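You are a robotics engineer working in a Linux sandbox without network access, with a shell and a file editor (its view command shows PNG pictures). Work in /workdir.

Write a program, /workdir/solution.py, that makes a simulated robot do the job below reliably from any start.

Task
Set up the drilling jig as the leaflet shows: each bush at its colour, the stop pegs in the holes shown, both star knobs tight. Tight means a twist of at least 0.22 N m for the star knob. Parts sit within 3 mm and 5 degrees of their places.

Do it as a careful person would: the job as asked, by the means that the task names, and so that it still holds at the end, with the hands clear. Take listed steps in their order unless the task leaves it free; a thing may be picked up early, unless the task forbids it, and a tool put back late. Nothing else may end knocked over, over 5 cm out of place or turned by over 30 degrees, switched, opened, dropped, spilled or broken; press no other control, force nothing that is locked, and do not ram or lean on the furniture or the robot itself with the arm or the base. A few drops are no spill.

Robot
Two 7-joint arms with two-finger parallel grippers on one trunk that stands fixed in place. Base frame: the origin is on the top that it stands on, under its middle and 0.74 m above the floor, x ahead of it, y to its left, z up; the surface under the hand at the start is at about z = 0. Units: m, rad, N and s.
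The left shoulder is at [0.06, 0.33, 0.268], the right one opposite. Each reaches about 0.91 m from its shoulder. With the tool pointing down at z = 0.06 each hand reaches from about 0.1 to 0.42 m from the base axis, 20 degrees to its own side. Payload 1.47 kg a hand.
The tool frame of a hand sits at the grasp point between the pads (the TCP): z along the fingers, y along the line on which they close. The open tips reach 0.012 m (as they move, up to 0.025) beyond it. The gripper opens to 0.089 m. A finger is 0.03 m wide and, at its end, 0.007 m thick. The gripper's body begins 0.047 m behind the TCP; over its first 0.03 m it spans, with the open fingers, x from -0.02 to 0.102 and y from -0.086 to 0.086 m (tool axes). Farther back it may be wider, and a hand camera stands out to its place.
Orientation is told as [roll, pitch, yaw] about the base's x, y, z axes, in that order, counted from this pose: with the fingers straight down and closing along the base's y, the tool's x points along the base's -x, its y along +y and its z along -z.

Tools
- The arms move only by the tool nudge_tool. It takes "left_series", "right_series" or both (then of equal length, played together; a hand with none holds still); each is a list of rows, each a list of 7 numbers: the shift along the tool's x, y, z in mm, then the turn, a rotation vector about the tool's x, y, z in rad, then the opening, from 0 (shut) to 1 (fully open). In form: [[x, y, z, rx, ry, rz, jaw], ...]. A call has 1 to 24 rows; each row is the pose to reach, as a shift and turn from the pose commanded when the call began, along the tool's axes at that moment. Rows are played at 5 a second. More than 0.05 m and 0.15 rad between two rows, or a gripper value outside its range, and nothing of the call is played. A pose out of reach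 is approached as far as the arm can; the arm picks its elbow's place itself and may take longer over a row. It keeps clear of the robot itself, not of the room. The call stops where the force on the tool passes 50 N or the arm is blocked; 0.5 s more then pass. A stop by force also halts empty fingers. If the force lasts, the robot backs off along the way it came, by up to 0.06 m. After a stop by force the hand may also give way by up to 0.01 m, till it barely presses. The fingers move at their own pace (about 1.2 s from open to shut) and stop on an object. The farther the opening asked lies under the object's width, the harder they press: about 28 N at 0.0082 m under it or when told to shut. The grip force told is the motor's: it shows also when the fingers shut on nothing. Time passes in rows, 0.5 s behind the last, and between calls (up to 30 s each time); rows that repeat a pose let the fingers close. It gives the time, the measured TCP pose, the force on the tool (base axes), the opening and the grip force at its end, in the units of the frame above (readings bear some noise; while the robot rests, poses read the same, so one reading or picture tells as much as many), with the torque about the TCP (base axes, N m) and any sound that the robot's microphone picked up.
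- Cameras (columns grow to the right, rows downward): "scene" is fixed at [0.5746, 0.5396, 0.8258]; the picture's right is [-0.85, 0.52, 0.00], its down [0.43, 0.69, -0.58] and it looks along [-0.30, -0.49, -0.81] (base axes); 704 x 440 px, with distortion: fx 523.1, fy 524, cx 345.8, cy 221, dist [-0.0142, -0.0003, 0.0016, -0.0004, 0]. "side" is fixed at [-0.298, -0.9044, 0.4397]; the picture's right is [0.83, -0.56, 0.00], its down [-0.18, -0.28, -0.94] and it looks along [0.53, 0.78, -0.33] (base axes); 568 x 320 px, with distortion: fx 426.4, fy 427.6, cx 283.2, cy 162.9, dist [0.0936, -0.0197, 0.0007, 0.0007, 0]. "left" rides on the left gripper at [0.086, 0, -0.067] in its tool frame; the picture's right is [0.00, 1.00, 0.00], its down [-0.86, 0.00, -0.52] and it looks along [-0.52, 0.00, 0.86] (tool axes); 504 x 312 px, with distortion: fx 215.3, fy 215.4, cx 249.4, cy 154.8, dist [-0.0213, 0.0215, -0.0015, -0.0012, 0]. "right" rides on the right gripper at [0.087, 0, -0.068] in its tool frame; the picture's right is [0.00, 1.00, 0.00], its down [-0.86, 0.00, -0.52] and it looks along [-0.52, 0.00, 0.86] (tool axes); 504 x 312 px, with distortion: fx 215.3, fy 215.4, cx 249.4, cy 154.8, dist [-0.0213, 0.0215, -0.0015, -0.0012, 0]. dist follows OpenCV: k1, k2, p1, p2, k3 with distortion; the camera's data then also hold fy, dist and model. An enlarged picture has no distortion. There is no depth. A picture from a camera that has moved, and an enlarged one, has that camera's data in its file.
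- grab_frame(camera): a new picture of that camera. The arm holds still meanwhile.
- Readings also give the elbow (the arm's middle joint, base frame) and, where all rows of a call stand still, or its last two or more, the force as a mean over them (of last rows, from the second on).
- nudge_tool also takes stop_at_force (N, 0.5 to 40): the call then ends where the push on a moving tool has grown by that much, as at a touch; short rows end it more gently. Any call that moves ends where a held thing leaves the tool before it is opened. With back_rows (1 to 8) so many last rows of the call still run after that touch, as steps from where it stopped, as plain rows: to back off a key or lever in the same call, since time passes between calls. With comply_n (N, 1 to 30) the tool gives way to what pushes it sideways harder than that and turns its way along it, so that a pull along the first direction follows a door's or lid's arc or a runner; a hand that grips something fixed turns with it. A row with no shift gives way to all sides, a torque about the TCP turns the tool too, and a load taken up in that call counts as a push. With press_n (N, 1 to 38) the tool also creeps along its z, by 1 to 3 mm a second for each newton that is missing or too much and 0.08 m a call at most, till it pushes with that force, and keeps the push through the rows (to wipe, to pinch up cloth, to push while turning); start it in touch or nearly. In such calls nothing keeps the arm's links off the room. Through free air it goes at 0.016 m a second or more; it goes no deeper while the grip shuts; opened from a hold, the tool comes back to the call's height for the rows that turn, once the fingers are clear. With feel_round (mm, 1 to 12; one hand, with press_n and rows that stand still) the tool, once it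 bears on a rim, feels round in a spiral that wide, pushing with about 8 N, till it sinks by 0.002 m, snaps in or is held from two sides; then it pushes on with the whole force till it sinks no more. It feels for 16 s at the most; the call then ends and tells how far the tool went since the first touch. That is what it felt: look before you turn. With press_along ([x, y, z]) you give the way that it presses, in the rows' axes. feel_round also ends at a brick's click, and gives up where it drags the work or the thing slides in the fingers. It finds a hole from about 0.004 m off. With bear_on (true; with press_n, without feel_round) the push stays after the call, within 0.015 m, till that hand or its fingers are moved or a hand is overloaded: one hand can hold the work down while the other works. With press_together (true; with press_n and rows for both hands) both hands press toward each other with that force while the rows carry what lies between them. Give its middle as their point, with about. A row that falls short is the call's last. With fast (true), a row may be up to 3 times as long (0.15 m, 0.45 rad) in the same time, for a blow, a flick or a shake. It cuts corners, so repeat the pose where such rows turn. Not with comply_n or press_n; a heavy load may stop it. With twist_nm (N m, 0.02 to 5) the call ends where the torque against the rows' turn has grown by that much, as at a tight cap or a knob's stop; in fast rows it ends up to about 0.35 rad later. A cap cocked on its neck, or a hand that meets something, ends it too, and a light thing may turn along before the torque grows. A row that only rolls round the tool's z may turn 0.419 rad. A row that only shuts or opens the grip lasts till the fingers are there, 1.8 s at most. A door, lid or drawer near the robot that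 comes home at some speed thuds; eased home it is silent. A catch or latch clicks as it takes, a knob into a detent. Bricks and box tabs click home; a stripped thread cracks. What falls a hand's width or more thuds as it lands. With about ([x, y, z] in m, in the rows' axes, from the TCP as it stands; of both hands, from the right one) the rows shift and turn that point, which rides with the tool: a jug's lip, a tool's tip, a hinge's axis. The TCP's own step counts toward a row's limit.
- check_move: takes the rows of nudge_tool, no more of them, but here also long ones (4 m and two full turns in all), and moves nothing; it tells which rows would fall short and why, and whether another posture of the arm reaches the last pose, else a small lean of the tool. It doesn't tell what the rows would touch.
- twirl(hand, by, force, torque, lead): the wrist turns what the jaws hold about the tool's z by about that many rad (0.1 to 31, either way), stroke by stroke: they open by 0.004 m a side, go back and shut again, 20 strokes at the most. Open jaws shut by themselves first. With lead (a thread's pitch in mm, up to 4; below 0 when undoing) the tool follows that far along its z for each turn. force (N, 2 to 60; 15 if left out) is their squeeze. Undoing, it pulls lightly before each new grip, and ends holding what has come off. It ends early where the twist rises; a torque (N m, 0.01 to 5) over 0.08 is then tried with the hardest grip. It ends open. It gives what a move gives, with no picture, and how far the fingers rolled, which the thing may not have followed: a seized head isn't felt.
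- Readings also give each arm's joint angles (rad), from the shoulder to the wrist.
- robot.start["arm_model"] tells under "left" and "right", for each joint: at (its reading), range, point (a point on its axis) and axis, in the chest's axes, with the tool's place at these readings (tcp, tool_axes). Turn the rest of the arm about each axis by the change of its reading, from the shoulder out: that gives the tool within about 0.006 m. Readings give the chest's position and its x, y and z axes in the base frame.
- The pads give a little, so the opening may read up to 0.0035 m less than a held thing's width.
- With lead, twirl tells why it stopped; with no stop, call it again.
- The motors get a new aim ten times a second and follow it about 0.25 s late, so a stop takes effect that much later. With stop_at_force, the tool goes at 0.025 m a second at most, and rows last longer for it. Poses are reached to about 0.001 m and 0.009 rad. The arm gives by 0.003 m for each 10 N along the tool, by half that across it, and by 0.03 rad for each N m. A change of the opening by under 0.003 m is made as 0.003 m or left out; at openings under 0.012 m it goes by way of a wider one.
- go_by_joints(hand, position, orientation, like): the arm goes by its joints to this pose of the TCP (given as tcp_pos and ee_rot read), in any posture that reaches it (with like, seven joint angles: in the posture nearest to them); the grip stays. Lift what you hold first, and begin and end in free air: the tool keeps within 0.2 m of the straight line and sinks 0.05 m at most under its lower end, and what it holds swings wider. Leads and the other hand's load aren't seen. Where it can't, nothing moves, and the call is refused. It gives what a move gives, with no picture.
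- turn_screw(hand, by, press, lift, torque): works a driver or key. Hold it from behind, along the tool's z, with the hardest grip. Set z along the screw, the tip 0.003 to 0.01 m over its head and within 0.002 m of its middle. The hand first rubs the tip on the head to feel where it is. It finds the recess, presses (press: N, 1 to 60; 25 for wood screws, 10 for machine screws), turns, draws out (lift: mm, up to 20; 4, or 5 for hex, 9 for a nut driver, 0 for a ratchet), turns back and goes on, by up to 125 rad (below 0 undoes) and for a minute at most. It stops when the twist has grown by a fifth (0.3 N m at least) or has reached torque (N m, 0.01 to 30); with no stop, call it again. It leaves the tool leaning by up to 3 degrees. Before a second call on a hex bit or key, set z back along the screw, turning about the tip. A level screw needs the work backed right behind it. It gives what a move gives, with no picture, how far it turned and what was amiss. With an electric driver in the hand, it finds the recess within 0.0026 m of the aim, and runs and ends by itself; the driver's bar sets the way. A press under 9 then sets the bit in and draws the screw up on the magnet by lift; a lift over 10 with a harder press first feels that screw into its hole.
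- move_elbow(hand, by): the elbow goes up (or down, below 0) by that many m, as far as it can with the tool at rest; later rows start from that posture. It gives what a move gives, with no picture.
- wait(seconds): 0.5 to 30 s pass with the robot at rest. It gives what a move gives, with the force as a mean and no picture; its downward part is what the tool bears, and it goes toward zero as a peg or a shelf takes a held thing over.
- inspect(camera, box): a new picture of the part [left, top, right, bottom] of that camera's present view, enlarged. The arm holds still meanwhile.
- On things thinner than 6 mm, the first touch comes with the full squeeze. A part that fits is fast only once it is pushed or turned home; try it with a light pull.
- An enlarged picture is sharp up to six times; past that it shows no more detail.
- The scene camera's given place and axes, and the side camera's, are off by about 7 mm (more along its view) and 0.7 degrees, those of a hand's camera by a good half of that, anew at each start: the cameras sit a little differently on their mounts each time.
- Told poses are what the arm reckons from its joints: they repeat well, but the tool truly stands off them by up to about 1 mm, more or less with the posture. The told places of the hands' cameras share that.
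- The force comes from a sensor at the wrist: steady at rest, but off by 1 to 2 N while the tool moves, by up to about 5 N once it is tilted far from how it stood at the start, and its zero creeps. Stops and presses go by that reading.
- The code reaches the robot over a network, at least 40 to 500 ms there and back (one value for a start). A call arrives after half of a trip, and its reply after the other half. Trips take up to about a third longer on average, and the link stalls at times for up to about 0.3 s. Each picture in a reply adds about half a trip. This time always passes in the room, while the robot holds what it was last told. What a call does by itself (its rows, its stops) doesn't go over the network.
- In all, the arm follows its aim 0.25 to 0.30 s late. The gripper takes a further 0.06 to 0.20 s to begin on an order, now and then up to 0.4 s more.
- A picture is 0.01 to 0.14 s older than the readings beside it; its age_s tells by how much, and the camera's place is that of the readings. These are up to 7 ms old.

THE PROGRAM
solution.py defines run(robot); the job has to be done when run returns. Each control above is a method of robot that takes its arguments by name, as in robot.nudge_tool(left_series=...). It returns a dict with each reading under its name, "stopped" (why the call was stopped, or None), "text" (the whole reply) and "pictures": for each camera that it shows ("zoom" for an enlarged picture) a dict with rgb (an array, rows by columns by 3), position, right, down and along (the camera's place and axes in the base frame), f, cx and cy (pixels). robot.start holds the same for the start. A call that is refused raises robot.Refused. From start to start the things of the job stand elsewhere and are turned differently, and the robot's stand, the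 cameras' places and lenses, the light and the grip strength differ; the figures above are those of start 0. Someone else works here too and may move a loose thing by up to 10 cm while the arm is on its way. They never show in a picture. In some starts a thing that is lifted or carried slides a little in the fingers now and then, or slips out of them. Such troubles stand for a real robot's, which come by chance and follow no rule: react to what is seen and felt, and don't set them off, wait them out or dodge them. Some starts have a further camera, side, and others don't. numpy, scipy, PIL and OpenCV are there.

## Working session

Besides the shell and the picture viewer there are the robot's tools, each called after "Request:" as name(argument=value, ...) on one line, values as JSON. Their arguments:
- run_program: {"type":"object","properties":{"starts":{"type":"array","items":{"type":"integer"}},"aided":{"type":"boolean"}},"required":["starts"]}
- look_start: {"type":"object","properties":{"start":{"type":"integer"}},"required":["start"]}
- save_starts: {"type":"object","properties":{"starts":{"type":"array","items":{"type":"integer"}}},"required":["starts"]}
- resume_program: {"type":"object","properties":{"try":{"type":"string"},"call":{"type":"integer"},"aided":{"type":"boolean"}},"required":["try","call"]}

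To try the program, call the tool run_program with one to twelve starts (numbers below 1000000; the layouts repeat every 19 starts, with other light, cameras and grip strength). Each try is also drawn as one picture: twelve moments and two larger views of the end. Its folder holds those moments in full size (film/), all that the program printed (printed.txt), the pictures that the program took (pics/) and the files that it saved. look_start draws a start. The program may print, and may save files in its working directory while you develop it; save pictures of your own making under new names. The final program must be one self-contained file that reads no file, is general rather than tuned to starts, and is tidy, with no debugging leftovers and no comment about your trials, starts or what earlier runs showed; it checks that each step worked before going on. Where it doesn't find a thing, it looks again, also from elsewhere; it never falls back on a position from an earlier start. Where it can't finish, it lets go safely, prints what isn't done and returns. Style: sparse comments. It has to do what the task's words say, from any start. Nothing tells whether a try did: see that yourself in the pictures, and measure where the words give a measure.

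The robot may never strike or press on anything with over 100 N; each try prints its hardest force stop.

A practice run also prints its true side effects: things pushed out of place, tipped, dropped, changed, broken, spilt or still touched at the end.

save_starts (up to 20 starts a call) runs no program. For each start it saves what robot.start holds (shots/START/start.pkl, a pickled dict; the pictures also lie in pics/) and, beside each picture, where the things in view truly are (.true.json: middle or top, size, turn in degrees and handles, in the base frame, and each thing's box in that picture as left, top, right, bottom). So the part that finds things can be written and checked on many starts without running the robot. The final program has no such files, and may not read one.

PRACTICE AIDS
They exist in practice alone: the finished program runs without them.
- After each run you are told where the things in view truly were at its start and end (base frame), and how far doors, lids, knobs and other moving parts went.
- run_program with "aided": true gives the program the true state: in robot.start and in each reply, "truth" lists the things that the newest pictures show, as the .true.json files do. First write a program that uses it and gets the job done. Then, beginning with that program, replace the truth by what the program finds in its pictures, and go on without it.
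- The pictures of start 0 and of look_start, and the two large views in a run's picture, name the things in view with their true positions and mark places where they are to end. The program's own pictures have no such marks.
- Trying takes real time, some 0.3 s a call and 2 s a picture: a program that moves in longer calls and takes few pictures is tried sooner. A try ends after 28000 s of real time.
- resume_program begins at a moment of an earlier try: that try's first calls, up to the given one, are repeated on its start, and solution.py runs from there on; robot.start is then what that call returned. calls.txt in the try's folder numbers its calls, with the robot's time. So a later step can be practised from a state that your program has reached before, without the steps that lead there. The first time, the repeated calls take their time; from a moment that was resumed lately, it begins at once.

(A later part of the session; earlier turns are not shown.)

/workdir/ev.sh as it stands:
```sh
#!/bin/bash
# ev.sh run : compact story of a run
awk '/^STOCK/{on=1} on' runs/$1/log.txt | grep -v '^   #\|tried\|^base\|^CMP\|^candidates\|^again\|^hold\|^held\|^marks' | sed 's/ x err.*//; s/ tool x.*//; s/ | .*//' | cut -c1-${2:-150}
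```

View /workdir/tmp/a.png

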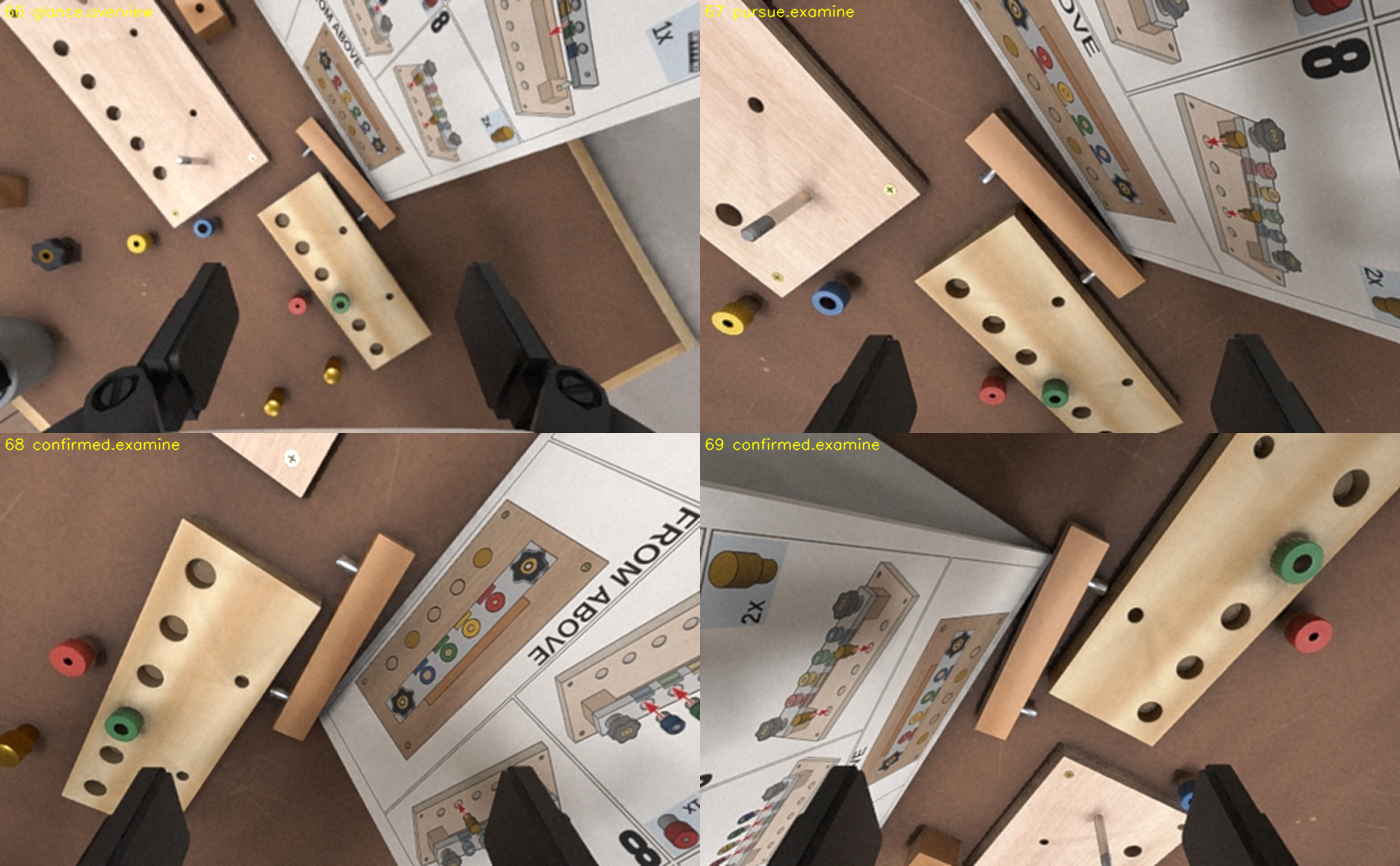

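```bash
cd /workdir && ./ev.sh 022_start169 170 | sed -n '120,220p'
```

```text
>> set down [0.196 0.077 0.103]
STEP knob (10, -100, 64.5) 2
plans knob 24 0.01 l g0.00 lean0.00 gap49 r0.288 tw0.2
>> probe knob [-0.84   0.188 -1.046]
RESULT ok knob
STEP red (0, 54, 0.5) 0
plans red 20 0.26 l g0.00 lean0.00 gap36 r0.562 tw1.0
>> probe red [ 0.472  0.28  11.673] depth 1.8
>> in red [0.072 0.18  6.773] 6.8
>> seen red 0.79 0.96 [-0.37  -0.018  7.051] 1.4 -0.0
>> pressed red -0.2 [ 0.033  0.42  -0.159]
>> seen red 0.84 0.96 [-0.092  0.036  0.385] 0.6 0.0
RESULT ok red
STEP yellow (0, 18, 0.5) 0
plans yellow 8 0.02 l g0.00 lean0.00 gap36 r0.360 tw-0.0
>> probe yellow [ 0.306  0.099 11.335] depth 2.2
>> in yellow [0.006 0.099 7.335] 7.3
>> seen yellow 0.84 0.96 [-0.018  0.434  7.887] 1.3 0.0
>> pressed yellow -0.2 [-0.267  0.52  -0.159]
>> seen yellow 0.87 0.96 [0.039 0.249 0.481] 0.8 -0.0
RESULT ok yellow
STEP green (0, -18, 0.5) 0
plans green 32 0.58 r g0.00 lean0.00 gap36 r0.372 tw0.1
>> probe green [-0.283  0.381  9.216] depth 4.3
>> in green [-0.083 -0.019  7.216] 7.2
>> seen green 0.7 0.96 [ 0.134 -0.209  5.731] 0.8 0.0
>> pressed green 0.2 [-0.567 -0.38   0.241]
>> seen green 0.89 0.96 [ 0.243 -0.268 -1.772] 1.2 0.0
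RESULT ok green
STEP blue (0, -54, 0.5) 0
plans blue 20 0.16 l g0.00 lean0.00 gap36 r0.427 tw-0.6
>> probe blue [ 0.38  -0.029 15.81 ] depth -2.3
>> in blue [-1.52  -0.629  6.81 ] 6.8
>> seen blue 0.76 0.96 [0.579 0.267 8.835] 2.1 -0.0
>> pressed blue 1.8 [1.434 0.92  1.841]
>> seen blue 0.74 0.96 [-0.228 -0.205  3.656] 1.2 -0.0
RESULT ok blue
STEP peg (-42, 80, 4) 0
plans peg 36 0.50 l g0.00 lean0.00 gap36 r0.603 tw-0.1
DROPPED peg from [ 261.119 -136.523  163.597] [ 0.141  0.99  -0.   ]
TROUBLE dropped for practice
STEP peg (-42, 80, 4) 1
FOUND peg 0.69 [ 263.113 -177.677    9.05 ] tilt 180 yaw 180
      truth [([262.0, -178.0, 16.0], 180), ([335.0, -249.0, 16.0], 0)]
plans peg 102 3.50 r g0.00 lean3.14 gap30 r0.254 tw-0.1
meeting 0.5 [-0.311 -0.885 -1.949] [ 2.573 -0.057 -0.604]
   !! refused go_by_joints go_by_joints was refused: it found no way there; nothing moved
   !! refused go_by_joints go_by_joints was refused: it found no way there; nothing moved
   !! refused go_by_joints go_by_joints was refused: it found no way there; nothing moved
>> probe peg [ 0.099 -0.265  7.295] depth 6.7
>> in peg [ 0.099 -0.265  7.095] 7.3
>> seen peg 0.85 0.94 [-0.268  0.359  1.343] 1.2 0.0
>> pressed peg -0.3 [ 0.376 -0.091 -0.259]
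>> seen peg 0.86 0.86 [-0.28   0.468  0.933] 1.5 0.0
RESULT ok peg
STEP peg (-42, -40, 4) 0
plans peg 12 0.18 r g0.00 lean0.00 gap36 r0.287 tw-0.0
>> probe peg [0.238 0.105 7.01 ] depth 7.0
>> in peg [0.238 0.105 7.11 ] 7.0
>> seen peg 0.85 0.95 [-0.047  0.212  0.492] 0.6 0.0
>> pressed peg -0.1 [ 0.098  0.209 -0.059]
>> seen peg 0.85 0.95 [0.008 0.091 0.303] 0.2 0.0
RESULT ok peg
real time 4421.338962554932 cpu 353.226453378
```

```bash
cd /workdir && ./ev.sh 022_start155 150 | awk '/STEP washer/{on=1} on' | grep -v "truth\|^FOUND \(holder\|red\|green\|blue\|yellow\|peg\)" | head -130
```

```text
STEP washer (10, 100, 62.0) 0
plans washer 12 0.13 l g0.00 lean0.00 gap38 r0.250 tw-0.1
DROPPED washer from [309.337 296.11  171.653] [ 0.358 -0.934 -0.   ]
TROUBLE dropped for practice
STEP washer (10, 100, 62.0) 1
FOUND washer 0.92 [323.561 259.445   1.25 ] tilt 0 yaw 0
plans washer 12 0.97 l g0.80 lean0.00 gap38 r0.273 tw-0.8
TROUBLE the fingers missed the washer
STEP washer (10, 100, 62.0) 2
FOUND washer 0.76 [346.061 270.509   1.25 ] tilt 0 yaw 0
plans washer 10 1.17 l g1.03 lean0.00 gap38 r0.300 tw-0.1
TROUBLE the washer has left the fingers
STEP washer (10, 100, 62.0) 3
>> seen washer 0.0 0.0 [0. 0. 0.] 0.0 0.0
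>> seen washer 0.0 0.0 [ 0.  0. -0.] 0.0 0.0
plans washer 64 0.13 l g0.00 lean0.00 gap38 r0.218 tw0.2
   !! refused go_by_joints go_by_joints was refused: it found no way there; nothing moved
   !! refused go_by_joints go_by_joints was refused: it found no way there; nothing moved
   !! refused go_by_joints go_by_joints was refused: it found no way there; nothing moved
   !! refused go_by_joints go_by_joints was refused: it found no way there; nothing moved
   !! refused go_by_joints go_by_joints was refused: it found no way there; nothing moved
TROUBLE the washer is no longer where it was
STEP washer (10, 100, 62.0) 4
FOUND washer 0.88 [347.268 278.253   1.25 ] tilt 0 yaw 0
plans washer 11 0.85 l g0.80 lean0.00 gap38 r0.292 tw-0.3
>> probe washer [0.013 0.303 9.678] depth 1.3
>> in washer [-0.087  0.203  9.678] 9.7
>> in washer [0.013 0.303 9.678] 9.7
TROUBLE the washer did not find its way in
STEP washer (10, 100, 62.0) 5
>> seen washer 0.27 0.81 [0.019 0.008 0.78 ] 0.0 -0.0
RESULT ok washer
STEP washer (10, -100, 62.0) 0
FOUND knob 0.87 [203.595 -20.489  18.5  ] tilt 0 yaw 1
FOUND knob 0.88 [ 199.182 -155.514   18.5  ] tilt 0 yaw 37
RESULT FAILED washer a washer was not found
STEP knob (10, 100, 64.5) 0
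plans knob 24 0.01 l g0.00 lean0.00 gap49 r0.379 tw0.2
DROPPED knob from [202.334 -21.976 160.148] [ 0.688  0.726 -0.   ]
TROUBLE dropped for practice
STEP knob (10, 100, 64.5) 1
FOUND knob 0.75 [110.541 -71.063  17.939] tilt 55 yaw -107
plans knob 8 3.81 l g1.93 lean0.65 gap49 r0.413 tw1.6
>> set down [ 0.188 -0.058 -0.633]
STEP knob (10, 100, 64.5) 2
plans knob 24 0.01 l g0.00 lean0.00 gap49 r0.398 tw0.3
>> probe knob [-0.139  0.653 -1.266]
RESULT ok knob
STEP knob (10, -100, 64.5) 0
plans knob 24 0.01 r g0.00 lean0.00 gap49 r0.223 tw-0.3
DROPPED knob from [ 278.397 -105.429  166.899] [ 0.846  0.533 -0.   ]
TROUBLE dropped for practice
STEP knob (10, -100, 64.5) 1
>> seen knob 0.09 0.07 [ 0.008  0.033 -0.161] 0.1 17.8
>> seen knob 0.16 0.16 [-0.032 -0.005  5.588] 0.1 25.4
FOUND knob 0.74 [ 180.727 -234.12    17.888] tilt 55 yaw -58
plans knob 11 4.02 r g2.20 lean0.90 gap49 r0.157 tw0.4
>> set down [ 0.611 -0.117  0.863]
STEP knob (10, -100, 64.5) 2
plans knob 11 4.02 r g2.20 lean0.90 gap49 r0.157 tw0.4
>> set down [-0.157  0.518 -0.02 ]
STEP knob (10, -100, 64.5) 3
plans knob 11 4.02 r g2.20 lean0.90 gap49 r0.157 tw0.4
>> set down [0.214 0.053 0.123]
STEP knob (10, -100, 64.5) 4
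plans knob 11 4.02 r g2.20 lean0.90 gap49 r0.157 tw0.4
>> set down [0.156 0.322 0.275]
STEP knob (10, -100, 64.5) 5
plans knob 11 4.02 r g2.20 lean0.90 gap49 r0.157 tw0.4
>> set down [ 0.058 -0.214  0.244]
STEP knob (10, -100, 64.5) 6
plans knob 11 4.02 r g2.20 lean0.90 gap49 r0.158 tw0.4
>> set down [0.025 0.544 0.3  ]
STEP knob (10, -100, 64.5) 7
plans knob 12 4.02 r g2.20 lean0.90 gap49 r0.158 tw0.4
>> set down [-0.587  0.201  0.489]
STEP knob (10, -100, 64.5) 8
plans knob 12 4.02 r g2.20 lean0.90 gap49 r0.159 tw0.4
>> set down [0.169 0.506 0.052]
RESULT FAILED knob the star knob could not be put in its place
STEP red (0, 54, 0.5) 0
plans red 32 0.53 r g0.00 lean0.00 gap36 r0.351 tw-0.0
>> probe red [-0.212  0.19  11.67 ] depth 1.8
>> in red [-0.612 -0.21   7.17 ] 7.2
>> seen red 0.78 0.96 [0.261 0.024 7.497] 1.1 -0.0
>> pressed red -0.1 [-0.82   1.468 -0.059]
>> seen red 0.65 0.96 [ 0.462 -0.183  1.142] 1.6 0.0
RESULT ok red
STEP yellow (0, 18, 0.5) 0
plans yellow 12 0.12 r g0.00 lean0.00 gap36 r0.329 tw-0.3
>> probe yellow [ 0.042 -0.017 11.65 ] depth 1.9
>> in yellow [-0.558 -0.717  7.05 ] 7.0
>> seen yellow 0.76 0.96 [ 0.318 -0.203  7.412] 1.4 0.0
>> pressed yellow -0.1 [-0.307 -0.432 -0.059]
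>> seen yellow 0.86 0.96 [ 0.168 -0.152  0.402] 0.9 0.0
RESULT ok yellow
STEP green (0, -18, 0.5) 0
plans green 25 0.30 r g0.23 lean0.00 gap36 r0.293 tw-0.0
DROPPED green from [ 358.857 -168.154  140.293] [ 0.037  0.999 -0.   ]
TROUBLE dropped for practice
STEP green (0, -18, 0.5) 1
plans green 2 6.05 r g0.40 lean1.90 gap36 r0.143 tw-0.1
>> set down [0.348 0.507 0.3  ]
STEP green (0, -18, 0.5) 2
plans green 12 3.62 r g0.12 lean1.57 gap30 r0.228 tw-0.5
STEP green (0, -18, 0.5) 3
plans green 8 3.66 r g0.12 lean1.57 gap30 r0.229 tw-0.5
meeting 0.69 [-0.421  0.435 -0.219] [-0.472  1.081 -1.176]
>> probe green [ 0.067  0.158 11.413] depth 2.1
>> in green [-0.333  0.858  7.113] 7.1
>> seen green 0.69 0.96 [0.158 0.146 7.128] 0.7 -0.0
>> pressed green 0.1 [-0.394  0.367  0.141]
>> seen green 0.77 0.96 [0.032 0.039 0.325] 0.3 -0.0
RESULT ok green
STEP blue (0, -54, 0.5) 0
plans blue 31 0.38 r g0.23 lean0.00 gap36 r0.409 tw1.0
>> probe blue [-0.018  0.139 11.587] depth 1.9
>> in blue [-0.618  0.239  7.587] 7.5
>> seen blue 0.69 0.96 [ 0.234 -0.021  7.78 ] 0.8 0.0
>> pressed blue 0.2 [-0.781 -0.133  0.241]
>> seen blue 0.7 0.96 [ 0.42  -0.199 -0.435] 1.5 0.0
RESULT ok blue
STEP peg (-42, 80, 4) 0
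plans peg 20 0.38 r g0.00 lean0.00 gap36 r0.280 tw-0.1
>> probe peg [-0.447 -0.283  7.699] depth 6.3
>> in peg [-0.347 -0.183  7.899] 7.7
>> seen peg 0.82 0.95 [0.032 0.03  0.245] 0.2 -0.0
>> pressed peg -0.7 [ 0.212  0.122 -0.659]
>> seen peg 0.8 0.95 [0.114 0.046 0.225] 0.4 -0.0
RESULT ok peg
```

```bash
cd /workdir && grep -h ">> seen washer" runs/0{18,19,20,21,22}_*/log.txt | awk '{print $4}' | sort -n | tr '\n' ' '; echo; for r in runs/0{18,19,20,21,22}_*; do grep -B7 "TROUBLE.*has left the fingers" $r/log.txt | grep -v "picture\|check_move\|tried" | sed "s|^|$(basename $r | cut -c1-3,10-) |" | cut -c1-210; done
```

```text
0.0 0.0 0.27 0.4 0.43 0.5 0.5 0.51 0.53 0.54 0.55 0.59 0.6 0.61 0.63 0.63 0.64 0.65 0.67 0.69 0.75 0.76 0.78 0.79 0.8 0.81 0.81 0.82 0.82 0.82 0.83 0.83 0.83 0.85 0.86 0.88 0.9 0.92 0.92 0.94 0.95 
022155 hold washer 0.42 0.43 [-0.605 -0.307 -0.005] [-0.084 -0.426 -0.019]
022155    #407 l nudge_tool 2.7s t=681.3 3 {'stop_at_force': 35} p [354.2 268.3  46.5] F [ 0.2 -0.2 -0.3] gap 12.0 
022155    #408 l nudge_tool 1.5s t=682.5 3  p [353.2 268.2  86.4] F [ 0.2  0.  -0.4] gap 12.0 
022155    #410 l nudge_tool 1.3s t=683.9 2  p [353.1 268.2 149.4] F [ 0.1 -0.2 -0.3] gap 12.0 
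022155    #411 l go_by_joints 2.2s t=686.0 0  p [372.  145.9 149.9] F [ 0.2  0.  -0.5] gap 12.0 q [ 0.53 -0.25  0.    2.54 -0.01  0.86  0.02] 
022155    #412 l nudge_tool 1.7s t=687.7 1  p [372.3 145.9 144. ] F [-0.2 -0.3  0.1] gap 12.0 
022155 TROUBLE the washer has left the fingers
```

```bash
cd /workdir && grep -h "TROUBLE" runs/0{18,19,20,21}_*/log.txt | sort | uniq -c | sort -rn; echo; grep -h "TROUBLE" runs/022_*/log.txt | sed 's/ a\(t\|fter\) .*//' | sort | uniq -c | sort -rn | cut -c1-200; echo; sed -n '/STEP washer (10, 100, 62.0) 1/,/STEP washer (10, -100, 62.0) 0/p' runs/022_start155/log.txt | grep -v "tried\|check_move" | cut -c1-200 | head -120
```

```text
     18 TROUBLE no grip on the stop peg can be reached
     14 TROUBLE there is no place to set the washer down
     14 TROUBLE no grip on the fence can be reached
      5 TROUBLE the knob did not take the thread
      3 TROUBLE the stop peg did not find its way in
      3 TROUBLE no grip on the star knob can be reached
      2 TROUBLE the riser block is no longer where it was
      2 TROUBLE the fingers missed the riser block
      1 TROUBLE the yellow bush could not be lifted
      1 TROUBLE the right arm was stopped on its way: stopped (right hand): the held thing left the tool; the commanded pose is now the measured one
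      1 TROUBLE the red bush could not be lifted
      1 TROUBLE the left arm was stopped on its way: stopped in row 1 (left hand): the held thing left the tool; the commanded pose is now the measured one
      1 TROUBLE the left arm was stopped on its way: stopped (left hand): the held thing left the tool; the commanded pose is now the measured one
      1 TROUBLE the fingers missed the blue bush
      1 TROUBLE the fingers met something on their way to the riser block
      1 TROUBLE the blue bush is no longer where it was
      1 TROUBLE the blue bush does not sit in its place
      1 TROUBLE the blue bush could not be lifted

     43 TROUBLE dropped for practice
     13 TROUBLE no grip on the washer can be reached
      8 TROUBLE no grip on the fence can be reached
      3 TROUBLE there is no place to set the stop peg down
      3 TROUBLE there is no place to set the star knob down
      3 TROUBLE the washer did not find its way in
      2 TROUBLE there is no place to set the red bush down
      2 TROUBLE the red bush could not be lifted
      2 TROUBLE the fingers missed the washer
      2 TROUBLE the fence met something over its seat
      2 TROUBLE no grip on the star knob can be reached
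      2 TROUBLE no grip on the riser block can be reached
      1 TROUBLE the washer is no longer where it was
      1 TROUBLE the washer has left the fingers
      1 TROUBLE the washer could not be lifted
      1 TROUBLE the stop peg could not be lifted
      1 TROUBLE the star knob is no longer where it was
      1 TROUBLE the star knob could not be lifted
      1 TROUBLE the riser block is no longer where it was
      1 TROUBLE the red bush is no longer where it was
      1 TROUBLE the left arm was stopped on its way: stopped in row 2 (left hand): the force on the tool passed its limit
      1 TROUBLE the left arm was stopped on its way: stopped (left hand): the held thing left the tool; the commanded pose is now the measured one
      1 TROUBLE the left arm cannot get out of the way
      1 TROUBLE the guide bar could not be lifted
      1 TROUBLE the fingers met something on their way to the fence

STEP washer (10, 100, 62.0) 1
   #373 l nudge_tool 1.1s t=629.3 4  p [304.4 220.8 264.3] F [ 0.1 -0.5 -0.4] gap 0.0 
   #374 l picture 92 glance.overview zoom 1.0
candidates washer [(0.4, [323.0, 259.0, 1.0])]
   #375 l go_by_joints 1.5s t=631.3 0  p [320.8 259.6 117.6] F [ 0.2 -0.1 -0.3] gap 0.0 q [ 0.26 -0.54  0.01  2.88  0.    0.81 -0.  ] 
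   #376 l picture 93 pursue.examine zoom 3.2
FOUND washer 0.92 [323.561 259.445   1.25 ] tilt 0 yaw 0
      truth [([278.0, 337.0, 23.0], 0), ([323.0, 260.0, 1.0], 0)]
plans washer 12 0.97 l g0.80 lean0.00 gap38 r0.273 tw-0.8 | 1.01 l g0.80 lean0.00 gap38 r0.273 tw-1.0 | 1.17 l g1.03 lean0.00 gap38 r0.277 tw-1.0
   #378 l nudge_tool 0.9s t=636.2 1  p [320.9 259.6 150. ] F [ 0.  -0.5  0.1] gap 0.0 
   #379 l go_by_joints 1.3s t=638.0 0  p [323.6 259.5 149.7] F [ 0.   0.  -0.1] gap 0.0 q [ 0.27 -0.61 -0.01  2.82 -0.01  0.93 -0.77] 
   #380 l nudge_tool 0.9s t=639.1 2  p [322.7 259.4  95.2] F [ 0.1 -0.3 -0.3] gap 0.0 
   #382 l nudge_tool 1.4s t=641.5 2  p [323.5 259.5  95.6] F [ 0.2 -0.6  0.1] gap 57.7 
   #383 l picture 94 pick.look_again zoom 3.4
again washer 0.92 [-0.19  -0.013  0.   ] 0.0
   #384 l nudge_tool 2.7s t=645.6 8 {'stop_at_force': 5} p [323.1 259.7  26.4] F [0.2 0.  0.5] gap 37.5 
   #385 l nudge_tool 1.4s t=647.5 8 {'stop_at_force': 2} p [323.5 259.5  24.7] F [ 0.2 -0.4  0.5] gap 37.5 stopped in row 6 (left hand): touch [line]
   #386 l nudge_tool 3.0s t=649.9 2  p [323.4 259.4  26.2] F [-0.3 -0.1  1.2] gap 0.0 stopped in row 2 (left hand): the held thing left the tool [=meas]
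   #387 l nudge_tool 2.1s t=651.6 2  p [323.4 259.5  26.6] F [ 0.  -0.1  1.7] gap 38.1 
TROUBLE the fingers missed the washer
   #388 l wait 2.0s t=653.0 0 {'seconds': 0.7} p [323.4 259.5  26.6] F [0.1 0.  1.8] gap 38.1 
   #389 l nudge_tool 2.0s t=654.1 2  p [323.4 259.5  26.6] F [ 0.  -0.1  1.6] gap 38.1 
   #390 l nudge_tool 3.0s t=657.8 8 {'stop_at_force': 25} p [323.4 259.7 101.4] F [-0.1 -0.1  0. ] gap 38.1 
   #391 r wait 1.0s t=659.1 0 {'seconds': 0.7} p [ 200.  -329.9  559.6] F [ 0.2 -0.4  0.3] gap 66.1 
STEP washer (10, 100, 62.0) 2
   #393 l nudge_tool 1.0s t=660.5 2  p [323.7 259.7 150.3] F [ 0.2 -0.5 -0.1] gap 38.1 
   #394 l go_by_joints 1.2s t=662.1 0  p [287.9 286.5 264.8] F [ 0.3 -0.7 -0.6] gap 38.1 q [-0.05 -1.28 -0.01  2.88  0.26  1.24 -0.76] 
   #395 l picture 95 glance.overview zoom 1.0
candidates washer [(0.86, [347.0, 271.0, 1.0])]
   #396 l go_by_joints 1.6s t=664.8 0  p [344.6 272.  118.2] F [ 0.5 -0.2  0.2] gap 38.1 q [ 0.2  -0.45  0.    2.82  0.01  0.78 -0.41] 
   #397 l picture 96 pursue.examine zoom 2.9
FOUND washer 0.76 [346.061 270.509   1.25 ] tilt 0 yaw 0
      truth [([278.0, 337.0, 23.0], 0), ([346.0, 270.0, 1.0], 0)]
plans washer 10 1.17 l g1.03 lean0.00 gap38 r0.300 tw-0.1 | 1.50 l g1.03 lean0.00 gap32 r0.300 tw0.2 | 1.87 r g1.03 lean0.00 gap38 r0.667 tw-1.4
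   #399 l nudge_tool 0.8s t=670.1 3  p [354.2 268.9  96. ] F [0.4 0.1 0.1] gap 38.1 
   #401 l nudge_tool 0.9s t=672.0 2  p [354.  268.2  95.8] F [ 0.3  0.1 -0.1] gap 58.0 
   #402 l picture 97 pick.look_again zoom 3.8
again washer 0.66 [-0.022 -0.075  0.   ] 0.0
   #403 l nudge_tool 2.1s t=675.9 8 {'stop_at_force': 5} p [353.9 268.7  26.1] F [ 0.3 -0.1  0.2] gap 38.1 
   #404 l nudge_tool 1.4s t=677.7 8 {'stop_at_force': 2} p [353.8 268.8  24.6] F [ 0.1 -0.1 -0.1] gap 38.1 stopped in row 6 (left hand): touch [line]
   #405 l nudge_tool 2.7s t=679.4 2  p [354.  268.5  25.7] F [0.9 0.2 2.5] gap 22.1 
   #406 l picture 98 pick.note_hold zoom 6.0
hold washer 0.42 0.43 [-0.605 -0.307 -0.005] [-0.084 -0.426 -0.019]
   #407 l nudge_tool 2.7s t=681.3 3 {'stop_at_force': 35} p [354.2 268.3  46.5] F [ 0.2 -0.2 -0.3] gap 12.0 
   #408 l nudge_tool 1.5s t=682.5 3  p [353.2 268.2  86.4] F [ 0.2  0.  -0.4] gap 12.0 
   #410 l nudge_tool 1.3s t=683.9 2  p [353.1 268.2 149.4] F [ 0.1 -0.2 -0.3] gap 12.0 
   #411 l go_by_joints 2.2s t=686.0 0  p [372.  145.9 149.9] F [ 0.2  0.  -0.5] gap 12.0 q [ 0.53 -0.25  0.    2.54 -0.01  0.86  0.02] 
   #412 l nudge_tool 1.7s t=687.7 1  p [372.3 145.9 144. ] F [-0.2 -0.3  0.1] gap 12.0 
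TROUBLE the washer has left the fingers
   #414 l wait 1.4s t=689.3 0 {'seconds': 0.7} p [372.3 145.9 143.9] F [-0.2 -0.1 -0.1] gap 12.0 
   #415 l nudge_tool 1.1s t=690.4 2  p [372.3 145.9 143.9] F [-0.2 -0.3  0. ] gap 12.0 
   #416 l nudge_tool 4.5s t=694.2 8 {'stop_at_force': 25} p [372.2 146.3 219.1] F [ 0.1  0.  -0.6] gap 12.0 
   #417 r wait 1.3s t=695.5 0 {'seconds': 0.7} p [ 200.  -329.9  559.6] F [ 0.3 -0.5  0.4] gap 66.1 
STEP washer (10, 100, 62.0) 3
   #419 l nudge_tool 1.6s t=697.1 3  p [372.4 146.4 340.3] F [ 0.   0.  -0.5] gap 12.0 
   #420 l go_by_joints 1.7s t=698.6 0  p [323.3 174.1 340.3] F [ 0.  -0.5 -0.6] gap 12.0 q [ 0.52 -0.95  0.01  2.58  0.01  1.11 -0.01] 
   #421 l nudge_tool 1.9s t=700.1 4  p [322.8 174.7 170. ] F [ 0.4 -0.3 -0.4] gap 12.0 
   #422 l picture 99 settle.find_in_seat zoom 3.2
base 0.96 [-0.331  0.176  0.011] -0.02
>> seen washer 0.0 0.0 [0. 0. 0.] 0.0 0.0
   #424 l nudge_tool 1.0s t=701.8 1  p [322.8 174.8 170.2] F [ 0.5 -0.5 -0.2] gap 12.0 
   #425 l picture 100 settle.find_in_seat zoom 3.2
base 0.96 [-0.288  0.174  0.013] -0.03
>> seen washer 0.0 0.0 [ 0.  0. -0.] 0.0 0.0
   #427 l nudge_tool 1.4s t=703.9 3  p [326.5 173.4 264.7] F [ 0.  -0.7 -0.4] gap 12.0 
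   #428 l picture 101 glance.overview zoom 1.0
candidates washer [(0.45, [347.0, 280.0, 1.0])]
   #429 l go_by_joints 2.4s t=706.0 0  p [344.2 279.8 118.2] F [ 0.5 -0.1 -0.1] gap 12.0 q [ 0.17 -0.46  0.    2.82  0.    0.78  0.  ] 
   #430 l picture 102 pursue.examine zoom 3.4
   #431 l go_by_joints 4.4s t=710.1 0  p [354.3 300.6 137.1] F [ 0.  -0.2 -0.3] gap 12.0 q [ 0.1  -0.48  0.    2.78  0.    0.84  1.59] 
   #432 l picture 103 confirmed.examine zoom 2.9
   #433 l go_by_joints 3.4s t=713.4 0  p [344.  111.  264.8] F [ 0.  -0.2 -0.4] gap 12.0 q [ 0.84 -0.3   0.04  2.26 -0.36  1.35  2.06] 
   #434 l picture 104 glance.overview zoom 1.0
candidates washer [(0.81, [347.0, 280.0, 1.0])]
   #435 l go_by_joints 2.8s t=715.7 0  p [347.8 276.9 118.7] F [-0.1 -0.2 -0.5] gap 12.0 q [ 0.16 -0.45  0.02  2.81  0.01  0.78  1.99] 
   #436 l picture 105 pursue.examine zoom 3.2
   #438 l nudge_tool 1.5s t=718.6 3  p [325.1 278.  136.9] F [ 0.1 -0.1 -0.2] gap 12.0 
   #439 l picture 106 confirmed.examine zoom 2.4
   #440 l go_by_joints 5.8s t=723.8 0  p [170.6 182.8 268.6] F [ 0.  -0.2 -0.3] gap 12.0 q [ 0.94 -1.34 -0.01  2.82 -0.01  1.46  0.01] 
   #441 l picture 107 glance.overview zoom 1.0
   #442 l go_by_joints 2.7s t=725.8 0  p [414.5 205.  264.9] F [ 0.  -0.5 -0.3] gap 12.0 q [ 0.34 -0.65  0.    2.64  0.    0.74 -0.  ] 
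   #443 l picture 108 glance.overview zoom 1.0
   #444 l go_by_joints 2.2s t=727.8 0  p [434.2 483.4 264.4] F [ 0.   0.1 -0.5] gap 12.0 q [-0.39 -0.53  0.    2.57  0.01  0.7  -0.01] 
   #445 l picture 109 glance.overview zoom 1.0
   #446 l go_by_joints 2.2s t=729.7 0  p [169.9 507.8 268.1] F [ 0.1 -0.2 -0.4] gap 12.0 q [-0.99 -1.22 -0.02  2.79 -0.02  1.37  0.02] 
   #447 l picture 110 glance.overview zoom 1.0
   #448 l go_by_joints 2.9s t=732.3 0  p [200.2 330.  559.5] F [ 0.1  0.1 -1. ] gap 12.0 q [ 0.   -0.69  0.    1.56 -0.    2.27  0.  ] 
   #449 r go_by_joints 3.0s t=734.8 0  p [ 147.3 -130.6  263.3] F [ 0.4 -0.5  0.4] gap 66.1 q [ 1.13 -1.44  0.02  2.93  0.02  1.25 -0.02] 
   #450 r picture 111 glance.overview zoom 1.0
   #451 r go_by_joints 2.5s t=737.1 0  p [ 417.5 -113.5  263.4] F [ 0.4 -0.4  0.9] gap 66.1 q [ 0.53 -0.47  0.01  2.53  0.    0.69 -0.  ] 
   #452 r picture 112 glance.overview zoom 1.0
   #453 r go_by_joints 2.1s t=739.1 0  p [ 431.3 -393.3  263.8] F [ 0.3 -0.1  0.7] gap 66.1 q [-0.16 -0.64 -0.01  2.64  0.    0.74  0.  ] 
   #454 r picture 113 glance.overview zoom 1.0
   #455 r go_by_joints 2.2s t=741.3 0  p [ 216.1 -434.5  260.9] F [ 0.3 -0.5  0.7] gap 66.1 q [-0.57 -1.09 -0.01  2.72 -0.01  1.51  0.01] 
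   #456 r picture 114 glance.overview zoom 1.0
candidates washer [(0.83, [347.0, 280.0, 1.0]), (0.83, [356.0, 292.0, 23.0]), (0.39, [-16.0, -335.0, 1.0]), (0.33, [338.0, 295.0, 23.0]), (0.32, [353.0, 256.0, 23.0])]
   #457 r go_by_joints 4.9s t=745.8 0  p [ 200.2 -329.5  560.3] F [ 0.5 -0.5  0.8] gap 66.1 q [-0.   -0.7   0.    1.56  0.    2.27 -0.  ] 
   #458 l go_by_joints 3.1s t=748.4 0  p [344.2 280.7 117.8] F [-0.1  0.  -0.2] gap 12.0 q [ 0.15 -0.46  0.02  2.82  0.02  0.78 -0.02] 
   #459 l picture 115 pursue.examine zoom 3.4
   #460 l go_by_joints 4.7s t=752.6 0  p [350.7 301.4 137.1] F [-0.1 -0.4 -0.9] gap 12.0 q [ 0.09 -0.5   0.01  2.78  0.01  0.85  1.59] 
   #461 l picture 116 confirmed.examine zoom 2.9
   #462 l go_by_joints 3.7s t=756.1 0  p [353.2 291.1 140.3] F [-0.3 -0.1 -0.4] gap 12.0 q [ 0.12 -0.48  0.    2.77  0.01  0.86  0.4 ] 
   #463 l picture 117 pursue.examine zoom 3.2
   #464 l go_by_joints 3.6s t=759.6 0  p [343.3 278.9 136.8] F [ 0.1 -0.3 -0.2] gap 12.0 q [ 0.16 -0.52  0.02  2.8   0.02  0.86  1.58] 
   #465 l picture 118 confirmed.examine zoom 2.8
   #466 l go_by_joints 4.4s t=763.6 0  p [199.9 330.2 559.6] F [ 0.3 -0.2 -0.1] gap 12.0 q [-0.   -0.7  -0.    1.57  0.    2.27 -0.  ] 
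   #467 r go_by_joints 5.1s t=767.9 0  p [-104.5 -303.8  340. ] F [ 0.5 -0.4  0.8] gap 66.1 q [ 2.84 -0.85  0.06  2.36  0.06  1.88  0.07] 
   #468 r nudge_tool 1.6s t=769.4 4  p [-104.8 -304.1  200.9] F [ 0.3 -0.3  0.9] gap 66.1 
   #469 r picture 119 pursue.examine zoom 4.8
   #471 r nudge_tool 1.9s t=772.7 4  p [-104.4 -304.3  340.6] F [ 0.4 -0.4  0.7] gap 66.1 
   #472 r go_by_joints 4.5s t=776.5 0  p [ 200.6 -330.3  560.5] F [ 0.2 -0.3  0.7] gap 66.1 q [-0.   -0.69  0.    1.56  0.    2.27  0.  ] 
   #473 l go_by_joints 3.1s t=779.0 0  p [335.3 295.2 139.6] F [ 0.1 -0.2 -0.1] gap 12.0 q [ 0.1  -0.56  0.02  2.82  0.02  0.89 -0.01] 
   #474 l picture 120 pursue.examine zoom 3.4
   #476 l nudge_tool 1.0s t=781.7 1  p [350.9 256.  140.9] F [0.2 0.1 0.3] gap 12.0 
   #477 l picture 121 pursue.examine zoom 3.2
   #478 l go_by_joints 4.2s t=785.8 0  p [199.5 329.9 560.1] F [ 0.   0.2 -0.3] gap 12.0 q [ 0.01 -0.7  -0.    1.57 -0.    2.27  0.01] 
   #479 r go_by_joints 4.9s t=789.9 0  p [ -90.1 -271.4  340.3] F [ 0.4 -0.5  0.6] gap 66.1 q [ 2.63 -0.87  0.05  2.37  0.05  1.88  0.07] 
   #480 r nudge_tool 1.4s t=791.2 3  p [ -90.6 -270.9  222.9] F [ 0.3 -0.4  0.8] gap 66.1 
   #481 r picture 122 pursue.examine zoom 4.6
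   #483 r nudge_tool 1.4s t=794.3 3  p [ -90.3 -271.   340.2] F [ 0.3 -0.6  0.6] gap 66.1 
```

```bash
cd /workdir && sed -n '/STEP washer (10, 100, 62.0) 4/,/STEP washer (10, -100, 62.0) 0/p' runs/022_start155/log.txt | grep -v "tried\|check_move" | cut -c1-230 | tail -48; for s in 158 168 167 163 165 152; do echo == $s; ./ev.sh 022_start$s 150 | awk '/STEP washer/{on=1} /STEP knob/{on=0} on' | grep -v "truth\|^FOUND \(holder\|red\|green\|blue\|yellow\|peg\|knob\)\|refused" | uniq | head -40; done
```

```text
   #677 l picture 196 pursue.examine zoom 4.6
plans washer 11 0.85 l g0.80 lean0.00 gap38 r0.292 tw-0.3 | 1.14 l g1.03 lean0.00 gap38 r0.284 tw-0.4 | 1.05 l g0.80 lean0.00 gap38 r0.292 tw-0.1
   #678 l go_by_joints 3.2s t=1170.1 0  p [199.9 330.4 560.1] F [-0.1  0.4  0. ] gap 57.7 q [ 0.   -0.7  -0.    1.57  0.    2.27  0.  ] 
   #679 r go_by_joints 0.9s t=1172.0 0  p [ 313.7 -168.9  327.7] F [-0.1 -0.1  1.6] gap 66.1 q [ 0.56 -0.6   0.01  2.29  0.    1.46 -0.75] 
   #680 r go_by_joints 1.7s t=1174.7 0  p [347.3 278.5 149.4] F [-0.2 -0.4  1.5] gap 66.1 q [ 1.11  0.81  0.04  1.09 -0.03  1.25 -1.47] 
   #681 r nudge_tool 0.8s t=1175.9 2  p [347.4 278.5  95.6] F [-0.1 -0.2  1.4] gap 66.1 
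   #683 r nudge_tool 0.8s t=1177.3 2  p [347.4 278.4  95.5] F [-0.2 -0.1  1.4] gap 58.0 
   #684 r picture 197 pick.look_again zoom 3.5
again washer 0.75 [-0.297 -0.032  0.   ] 0.0
   #685 r nudge_tool 2.4s t=1181.3 8 {'stop_at_force': 5} p [347.6 278.4  25.9] F [-0.1 -0.2  1.3] gap 38.1 
   #686 r nudge_tool 1.1s t=1183.2 8 {'stop_at_force': 2} p [347.5 278.4  24.2] F [-0.1 -0.4  1.6] gap 38.1 stopped in row 6 (right hand): touch [line]
   #687 r nudge_tool 2.0s t=1184.9 2  p [347.5 278.7  25.2] F [0.2 0.6 3.6] gap 23.5 
   #688 r picture 198 pick.note_hold zoom 6.0
hold washer 0.82 0.94 [-0.126  0.907 -0.013] [ 0.007 -0.881 -0.054]
   #689 r nudge_tool 2.7s t=1186.7 3 {'stop_at_force': 35} p [347.  278.1  46.1] F [ 0.  -0.3  1.2] gap 23.5 
   #690 r nudge_tool 1.7s t=1187.8 2  p [347.4 277.6  85.8] F [-0.3 -0.5  0.8] gap 23.5 
   #692 r nudge_tool 1.8s t=1189.4 2  p [347.9 277.7 150.2] F [-0.3 -0.4  1.3] gap 23.5 
   #693 r go_by_joints 4.1s t=1192.2 0  p [365.6 149.7 150.2] F [-0.1 -0.1  0.9] gap 23.5 q [ 1.01  0.4  -0.01  1.74  0.    1.    0.22] 
   #694 r nudge_tool 1.3s t=1193.1 1  p [365.7 149.5 142.9] F [-0.2 -0.2  1.3] gap 23.5 
   #696 r picture 199 bring.has_slid zoom 4.3
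held washer 0.87 [-0.189 -0.05   0.269] [ 0.063  0.037 -0.   ] across 0.07 along 0.33
   #697 r picture 200 bring.bring zoom 1.6
base 0.94 [0.372 0.032 0.067] -0.04
   #698 r nudge_tool 1.4s t=1194.7 1  p [365.9 150.  138.2] F [-0.3 -0.3  1.3] gap 23.5 
   #699 r nudge_tool 3.1s t=1196.8 4 {'stop_at_force': 4} p [365.4 149.7 101.1] F [ 0.1 -0.3  1.3] gap 23.5 
   #700 r nudge_tool 1.4s t=1197.9 2  p [365.4 149.7 101.2] F [-0.1 -0.3  1.2] gap 23.5 
   #701 r nudge_tool 2.3s t=1199.6 7 {'stop_at_force': 3} p [364.8 150.   97.5] F [-0.3 -0.4  1.7] gap 22.1 stopped in row 4 (right hand): touch [line]
   #702 r nudge_tool 1.2s t=1200.8 2  p [365.  150.1  97.7] F [-0.1 -0.2  1.2] gap 0.0 
   #703 r nudge_tool 0.8s t=1201.9 2  p [365.1 150.3  97. ] F [0.2 0.  1.9] gap 0.0 
>> probe washer [0.013 0.303 9.678] depth 1.3 tool x [0.711 0.703]
   #704 r nudge_tool 0.8s t=1203.0 2  p [365.  150.2  97. ] F [-0.1 -0.4  1.7] gap 0.0 
>> in washer [-0.087  0.203  9.678] 9.7 x err 0.08 y err -0.21
   #705 r nudge_tool 0.8s t=1204.0 2  p [365.1 150.3  97. ] F [ 0.  -0.1  1.5] gap 0.0 
>> in washer [0.013 0.303 9.678] 9.7 x err 0.22 y err -0.21
TROUBLE the washer did not find its way in
   #706 l wait 0.9s t=1205.4 0 {'seconds': 0.7} p [199.9 330.7 560. ] F [0.  0.3 0.1] gap 57.7 
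   #707 r wait 0.9s t=1206.7 0 {'seconds': 0.7} p [365.1 150.3  97. ] F [-0.1 -0.2  1.3] gap 0.0 
   #708 r nudge_tool 0.9s t=1208.0 2  p [365.1 150.3  97. ] F [ 0.  -0.2  1.3] gap 0.0 
   #709 r nudge_tool 2.6s t=1211.8 8 {'stop_at_force': 25} p [365.2 150.4 172.5] F [0.  0.  1.2] gap 0.0 
STEP washer (10, 100, 62.0) 5
   #711 r nudge_tool 0.8s t=1213.2 2  p [365.  149.9 220.1] F [ 0.  -0.3  0.8] gap 0.0 
   #712 r go_by_joints 1.7s t=1215.5 0  p [ 199.7 -330.1  559.7] F [-0.1 -0.1  1.4] gap 0.0 q [ 0.   -0.7   0.    1.57 -0.    2.27  0.  ] 
   #713 l go_by_joints 2.3s t=1218.4 0  p [323.2 174.5 170. ] F [0.2 0.1 0.1] gap 57.7 q [ 0.53 -0.85  0.    3.03  0.01  0.56 -0.  ] 
   #714 l picture 201 settle.find_in_seat zoom 3.2
base 0.98 [-0.294  0.048  0.011] -0.05
>> seen washer 0.27 0.81 [0.019 0.008 0.78 ] 0.0 -0.0
RESULT ok washer
STEP washer (10, -100, 62.0) 0
== 158
STEP washer (10, 100, 62.0) 0
plans washer 40 1.52 l g0.83 lean0.30 gap38 r0.158 tw-0.0
DROPPED washer from [193.705 435.264 175.772] [ 0.681 -0.733 -0.   ]
TROUBLE dropped for practice
STEP washer (10, 100, 62.0) 1
FOUND washer 0.9 [218.952 430.807   1.25 ] tilt 0 yaw 0
plans washer 0 
TROUBLE no grip on the washer can be reached
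STEP washer (10, 100, 62.0) 2
FOUND washer 0.88 [218.82  431.154   1.25 ] tilt 0 yaw 0
plans washer 0 
TROUBLE no grip on the washer can be reached
STEP washer (10, 100, 62.0) 3
FOUND washer 0.89 [219.138 431.297   1.25 ] tilt 0 yaw 0
plans washer 0 
TROUBLE no grip on the washer can be reached
STEP washer (10, 100, 62.0) 4
FOUND washer 0.89 [218.965 431.081   1.25 ] tilt 0 yaw 0
plans washer 0 
TROUBLE no grip on the washer can be reached
STEP washer (10, 100, 62.0) 5
FOUND washer 0.88 [218.936 431.174   1.25 ] tilt 0 yaw 0
plans washer 104 0.51 l g0.23 lean0.00 gap38 r0.211 tw-2.2
>> probe washer [ 0.21 -0.13  2.31] depth 8.7
>> in washer [-0.09 -0.03  2.31] 2.3
>> seen washer 0.54 0.89 [0.046 0.022 1.047] 0.1 0.0
RESULT ok washer
STEP washer (10, -100, 62.0) 0
plans washer 0 
TROUBLE no grip on the washer can be reached
STEP washer (10, -100, 62.0) 1
FOUND washer 0.88 [219.063 431.014   1.25 ] tilt 0 yaw 0
plans washer 0 
TROUBLE no grip on the washer can be reached
STEP washer (10, -100, 62.0) 2
FOUND washer 0.87 [218.84  430.955   1.25 ] tilt 0 yaw 0
plans washer 0 
TROUBLE no grip on the washer can be reached
STEP washer (10, -100, 62.0) 3
FOUND washer 0.87 [218.84  431.243   1.25 ] tilt 0 yaw 0
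== 168
STEP washer (10, 100, 62.0) 0
plans washer 6 0.13 l g0.00 lean0.00 gap38 r0.246 tw-0.0
>> probe washer [0.616 0.364 1.784] depth 9.2
>> in washer [0.316 0.264 1.884] 1.8
>> seen washer 0.81 0.68 [ 0.04   0.088 -0.338] 0.3 0.0
RESULT ok washer
STEP washer (10, -100, 62.0) 0
plans washer 6 0.13 l g0.00 lean0.00 gap38 r0.268 tw0.0
DROPPED washer from [307.878 341.986 153.497] [ 0.282 -0.959 -0.   ]
TROUBLE dropped for practice
STEP washer (10, -100, 62.0) 1
FOUND washer 0.78 [316.763 314.103  23.25 ] tilt 0 yaw 0
plans washer 16 0.38 l g0.00 lean0.00 gap38 r0.257 tw0.1
STEP washer (10, -100, 62.0) 2
plans washer 12 1.31 l g0.80 lean0.00 gap38 r0.256 tw0.1
TROUBLE the washer could not be lifted
STEP washer (10, -100, 62.0) 3
FOUND washer 0.96 [314.419 313.663  19.25 ] tilt 0 yaw 0
plans washer 12 1.31 l g0.80 lean0.00 gap38 r0.255 tw0.1
TROUBLE the fingers missed the washer
STEP washer (10, -100, 62.0) 4
FOUND washer 0.92 [316.156 332.8    19.25 ] tilt 0 yaw 0
plans washer 12 1.31 l g0.80 lean0.00 gap38 r0.256 tw0.3
>> probe washer [ 0.377 -0.119  9.84 ] depth 1.2
>> in washer [ 0.177 -0.019  9.84 ] 9.8
>> in washer [ 0.377 -0.119  9.84 ] 9.8
TROUBLE the washer did not find its way in
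STEP washer (10, -100, 62.0) 5
>> seen washer 0.94 0.95 [0.099 0.104 0.649] 0.4 -0.0
RESULT ok washer
== 167
STEP washer (10, 100, 62.0) 0
plans washer 12 0.13 l g0.00 lean0.00 gap38 r0.244 tw0.1
>> probe washer [ 0.947 -0.39  10.765] depth 0.2
>> in washer [-0.353  0.01   2.065] 2.1
>> seen washer 0.78 0.92 [0.029 0.008 1.28 ] 0.6 0.0
RESULT ok washer
STEP washer (10, -100, 62.0) 0
plans washer 24 0.36 l g0.00 lean0.00 gap38 r0.236 tw0.1
DROPPED washer from [291.687 314.18  167.29 ] [ 0.156 -0.988 -0.   ]
TROUBLE dropped for practice
STEP washer (10, -100, 62.0) 1
FOUND washer 0.8 [390.035 350.754   1.25 ] tilt 0 yaw 0
plans washer 6 1.06 l g0.80 lean0.00 gap38 r0.331 tw-0.1
>> probe washer [-0.311 -0.151  6.708] depth 4.3
>> in washer [-0.411 -0.251  6.708] 6.7
TROUBLE the washer did not find its way in
STEP washer (10, -100, 62.0) 2
TROUBLE the left arm was stopped on its way: stopped in row 2 (left hand): the force on the tool passed its limit at 56 N (the readings are from after
STEP washer (10, -100, 62.0) 3
>> seen washer 0.82 0.86 [0.007 0.017 2.399] 1.4 -0.0
>> pressed washer 0.0 [0.916 0.79  0.011]
>> seen washer 0.61 0.82 [-0.002  0.003  1.177] 0.5 -0.0
RESULT ok washer
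== 163
STEP washer (10, 100, 62.0) 0
plans washer 12 0.13 l g0.00 lean0.00 gap38 r0.257 tw-0.1
>> probe washer [-0.013 -0.152  2.193] depth 8.8
>> in washer [-0.013 -0.152  2.193] 2.2
>> seen washer 0.82 0.92 [-0.03  -0.027 -0.235] 0.5 0.0
RESULT ok washer
STEP washer (10, -100, 62.0) 0
plans washer 24 0.36 l g0.00 lean0.00 gap38 r0.268 tw-0.0
>> probe washer [0.13  0.249 2.311] depth 8.7
>> in washer [0.23  0.349 2.411] 2.3
>> seen washer 0.6 0.89 [0.022 0.028 0.289] 0.2 0.0
RESULT ok washer
== 165
== 152
```

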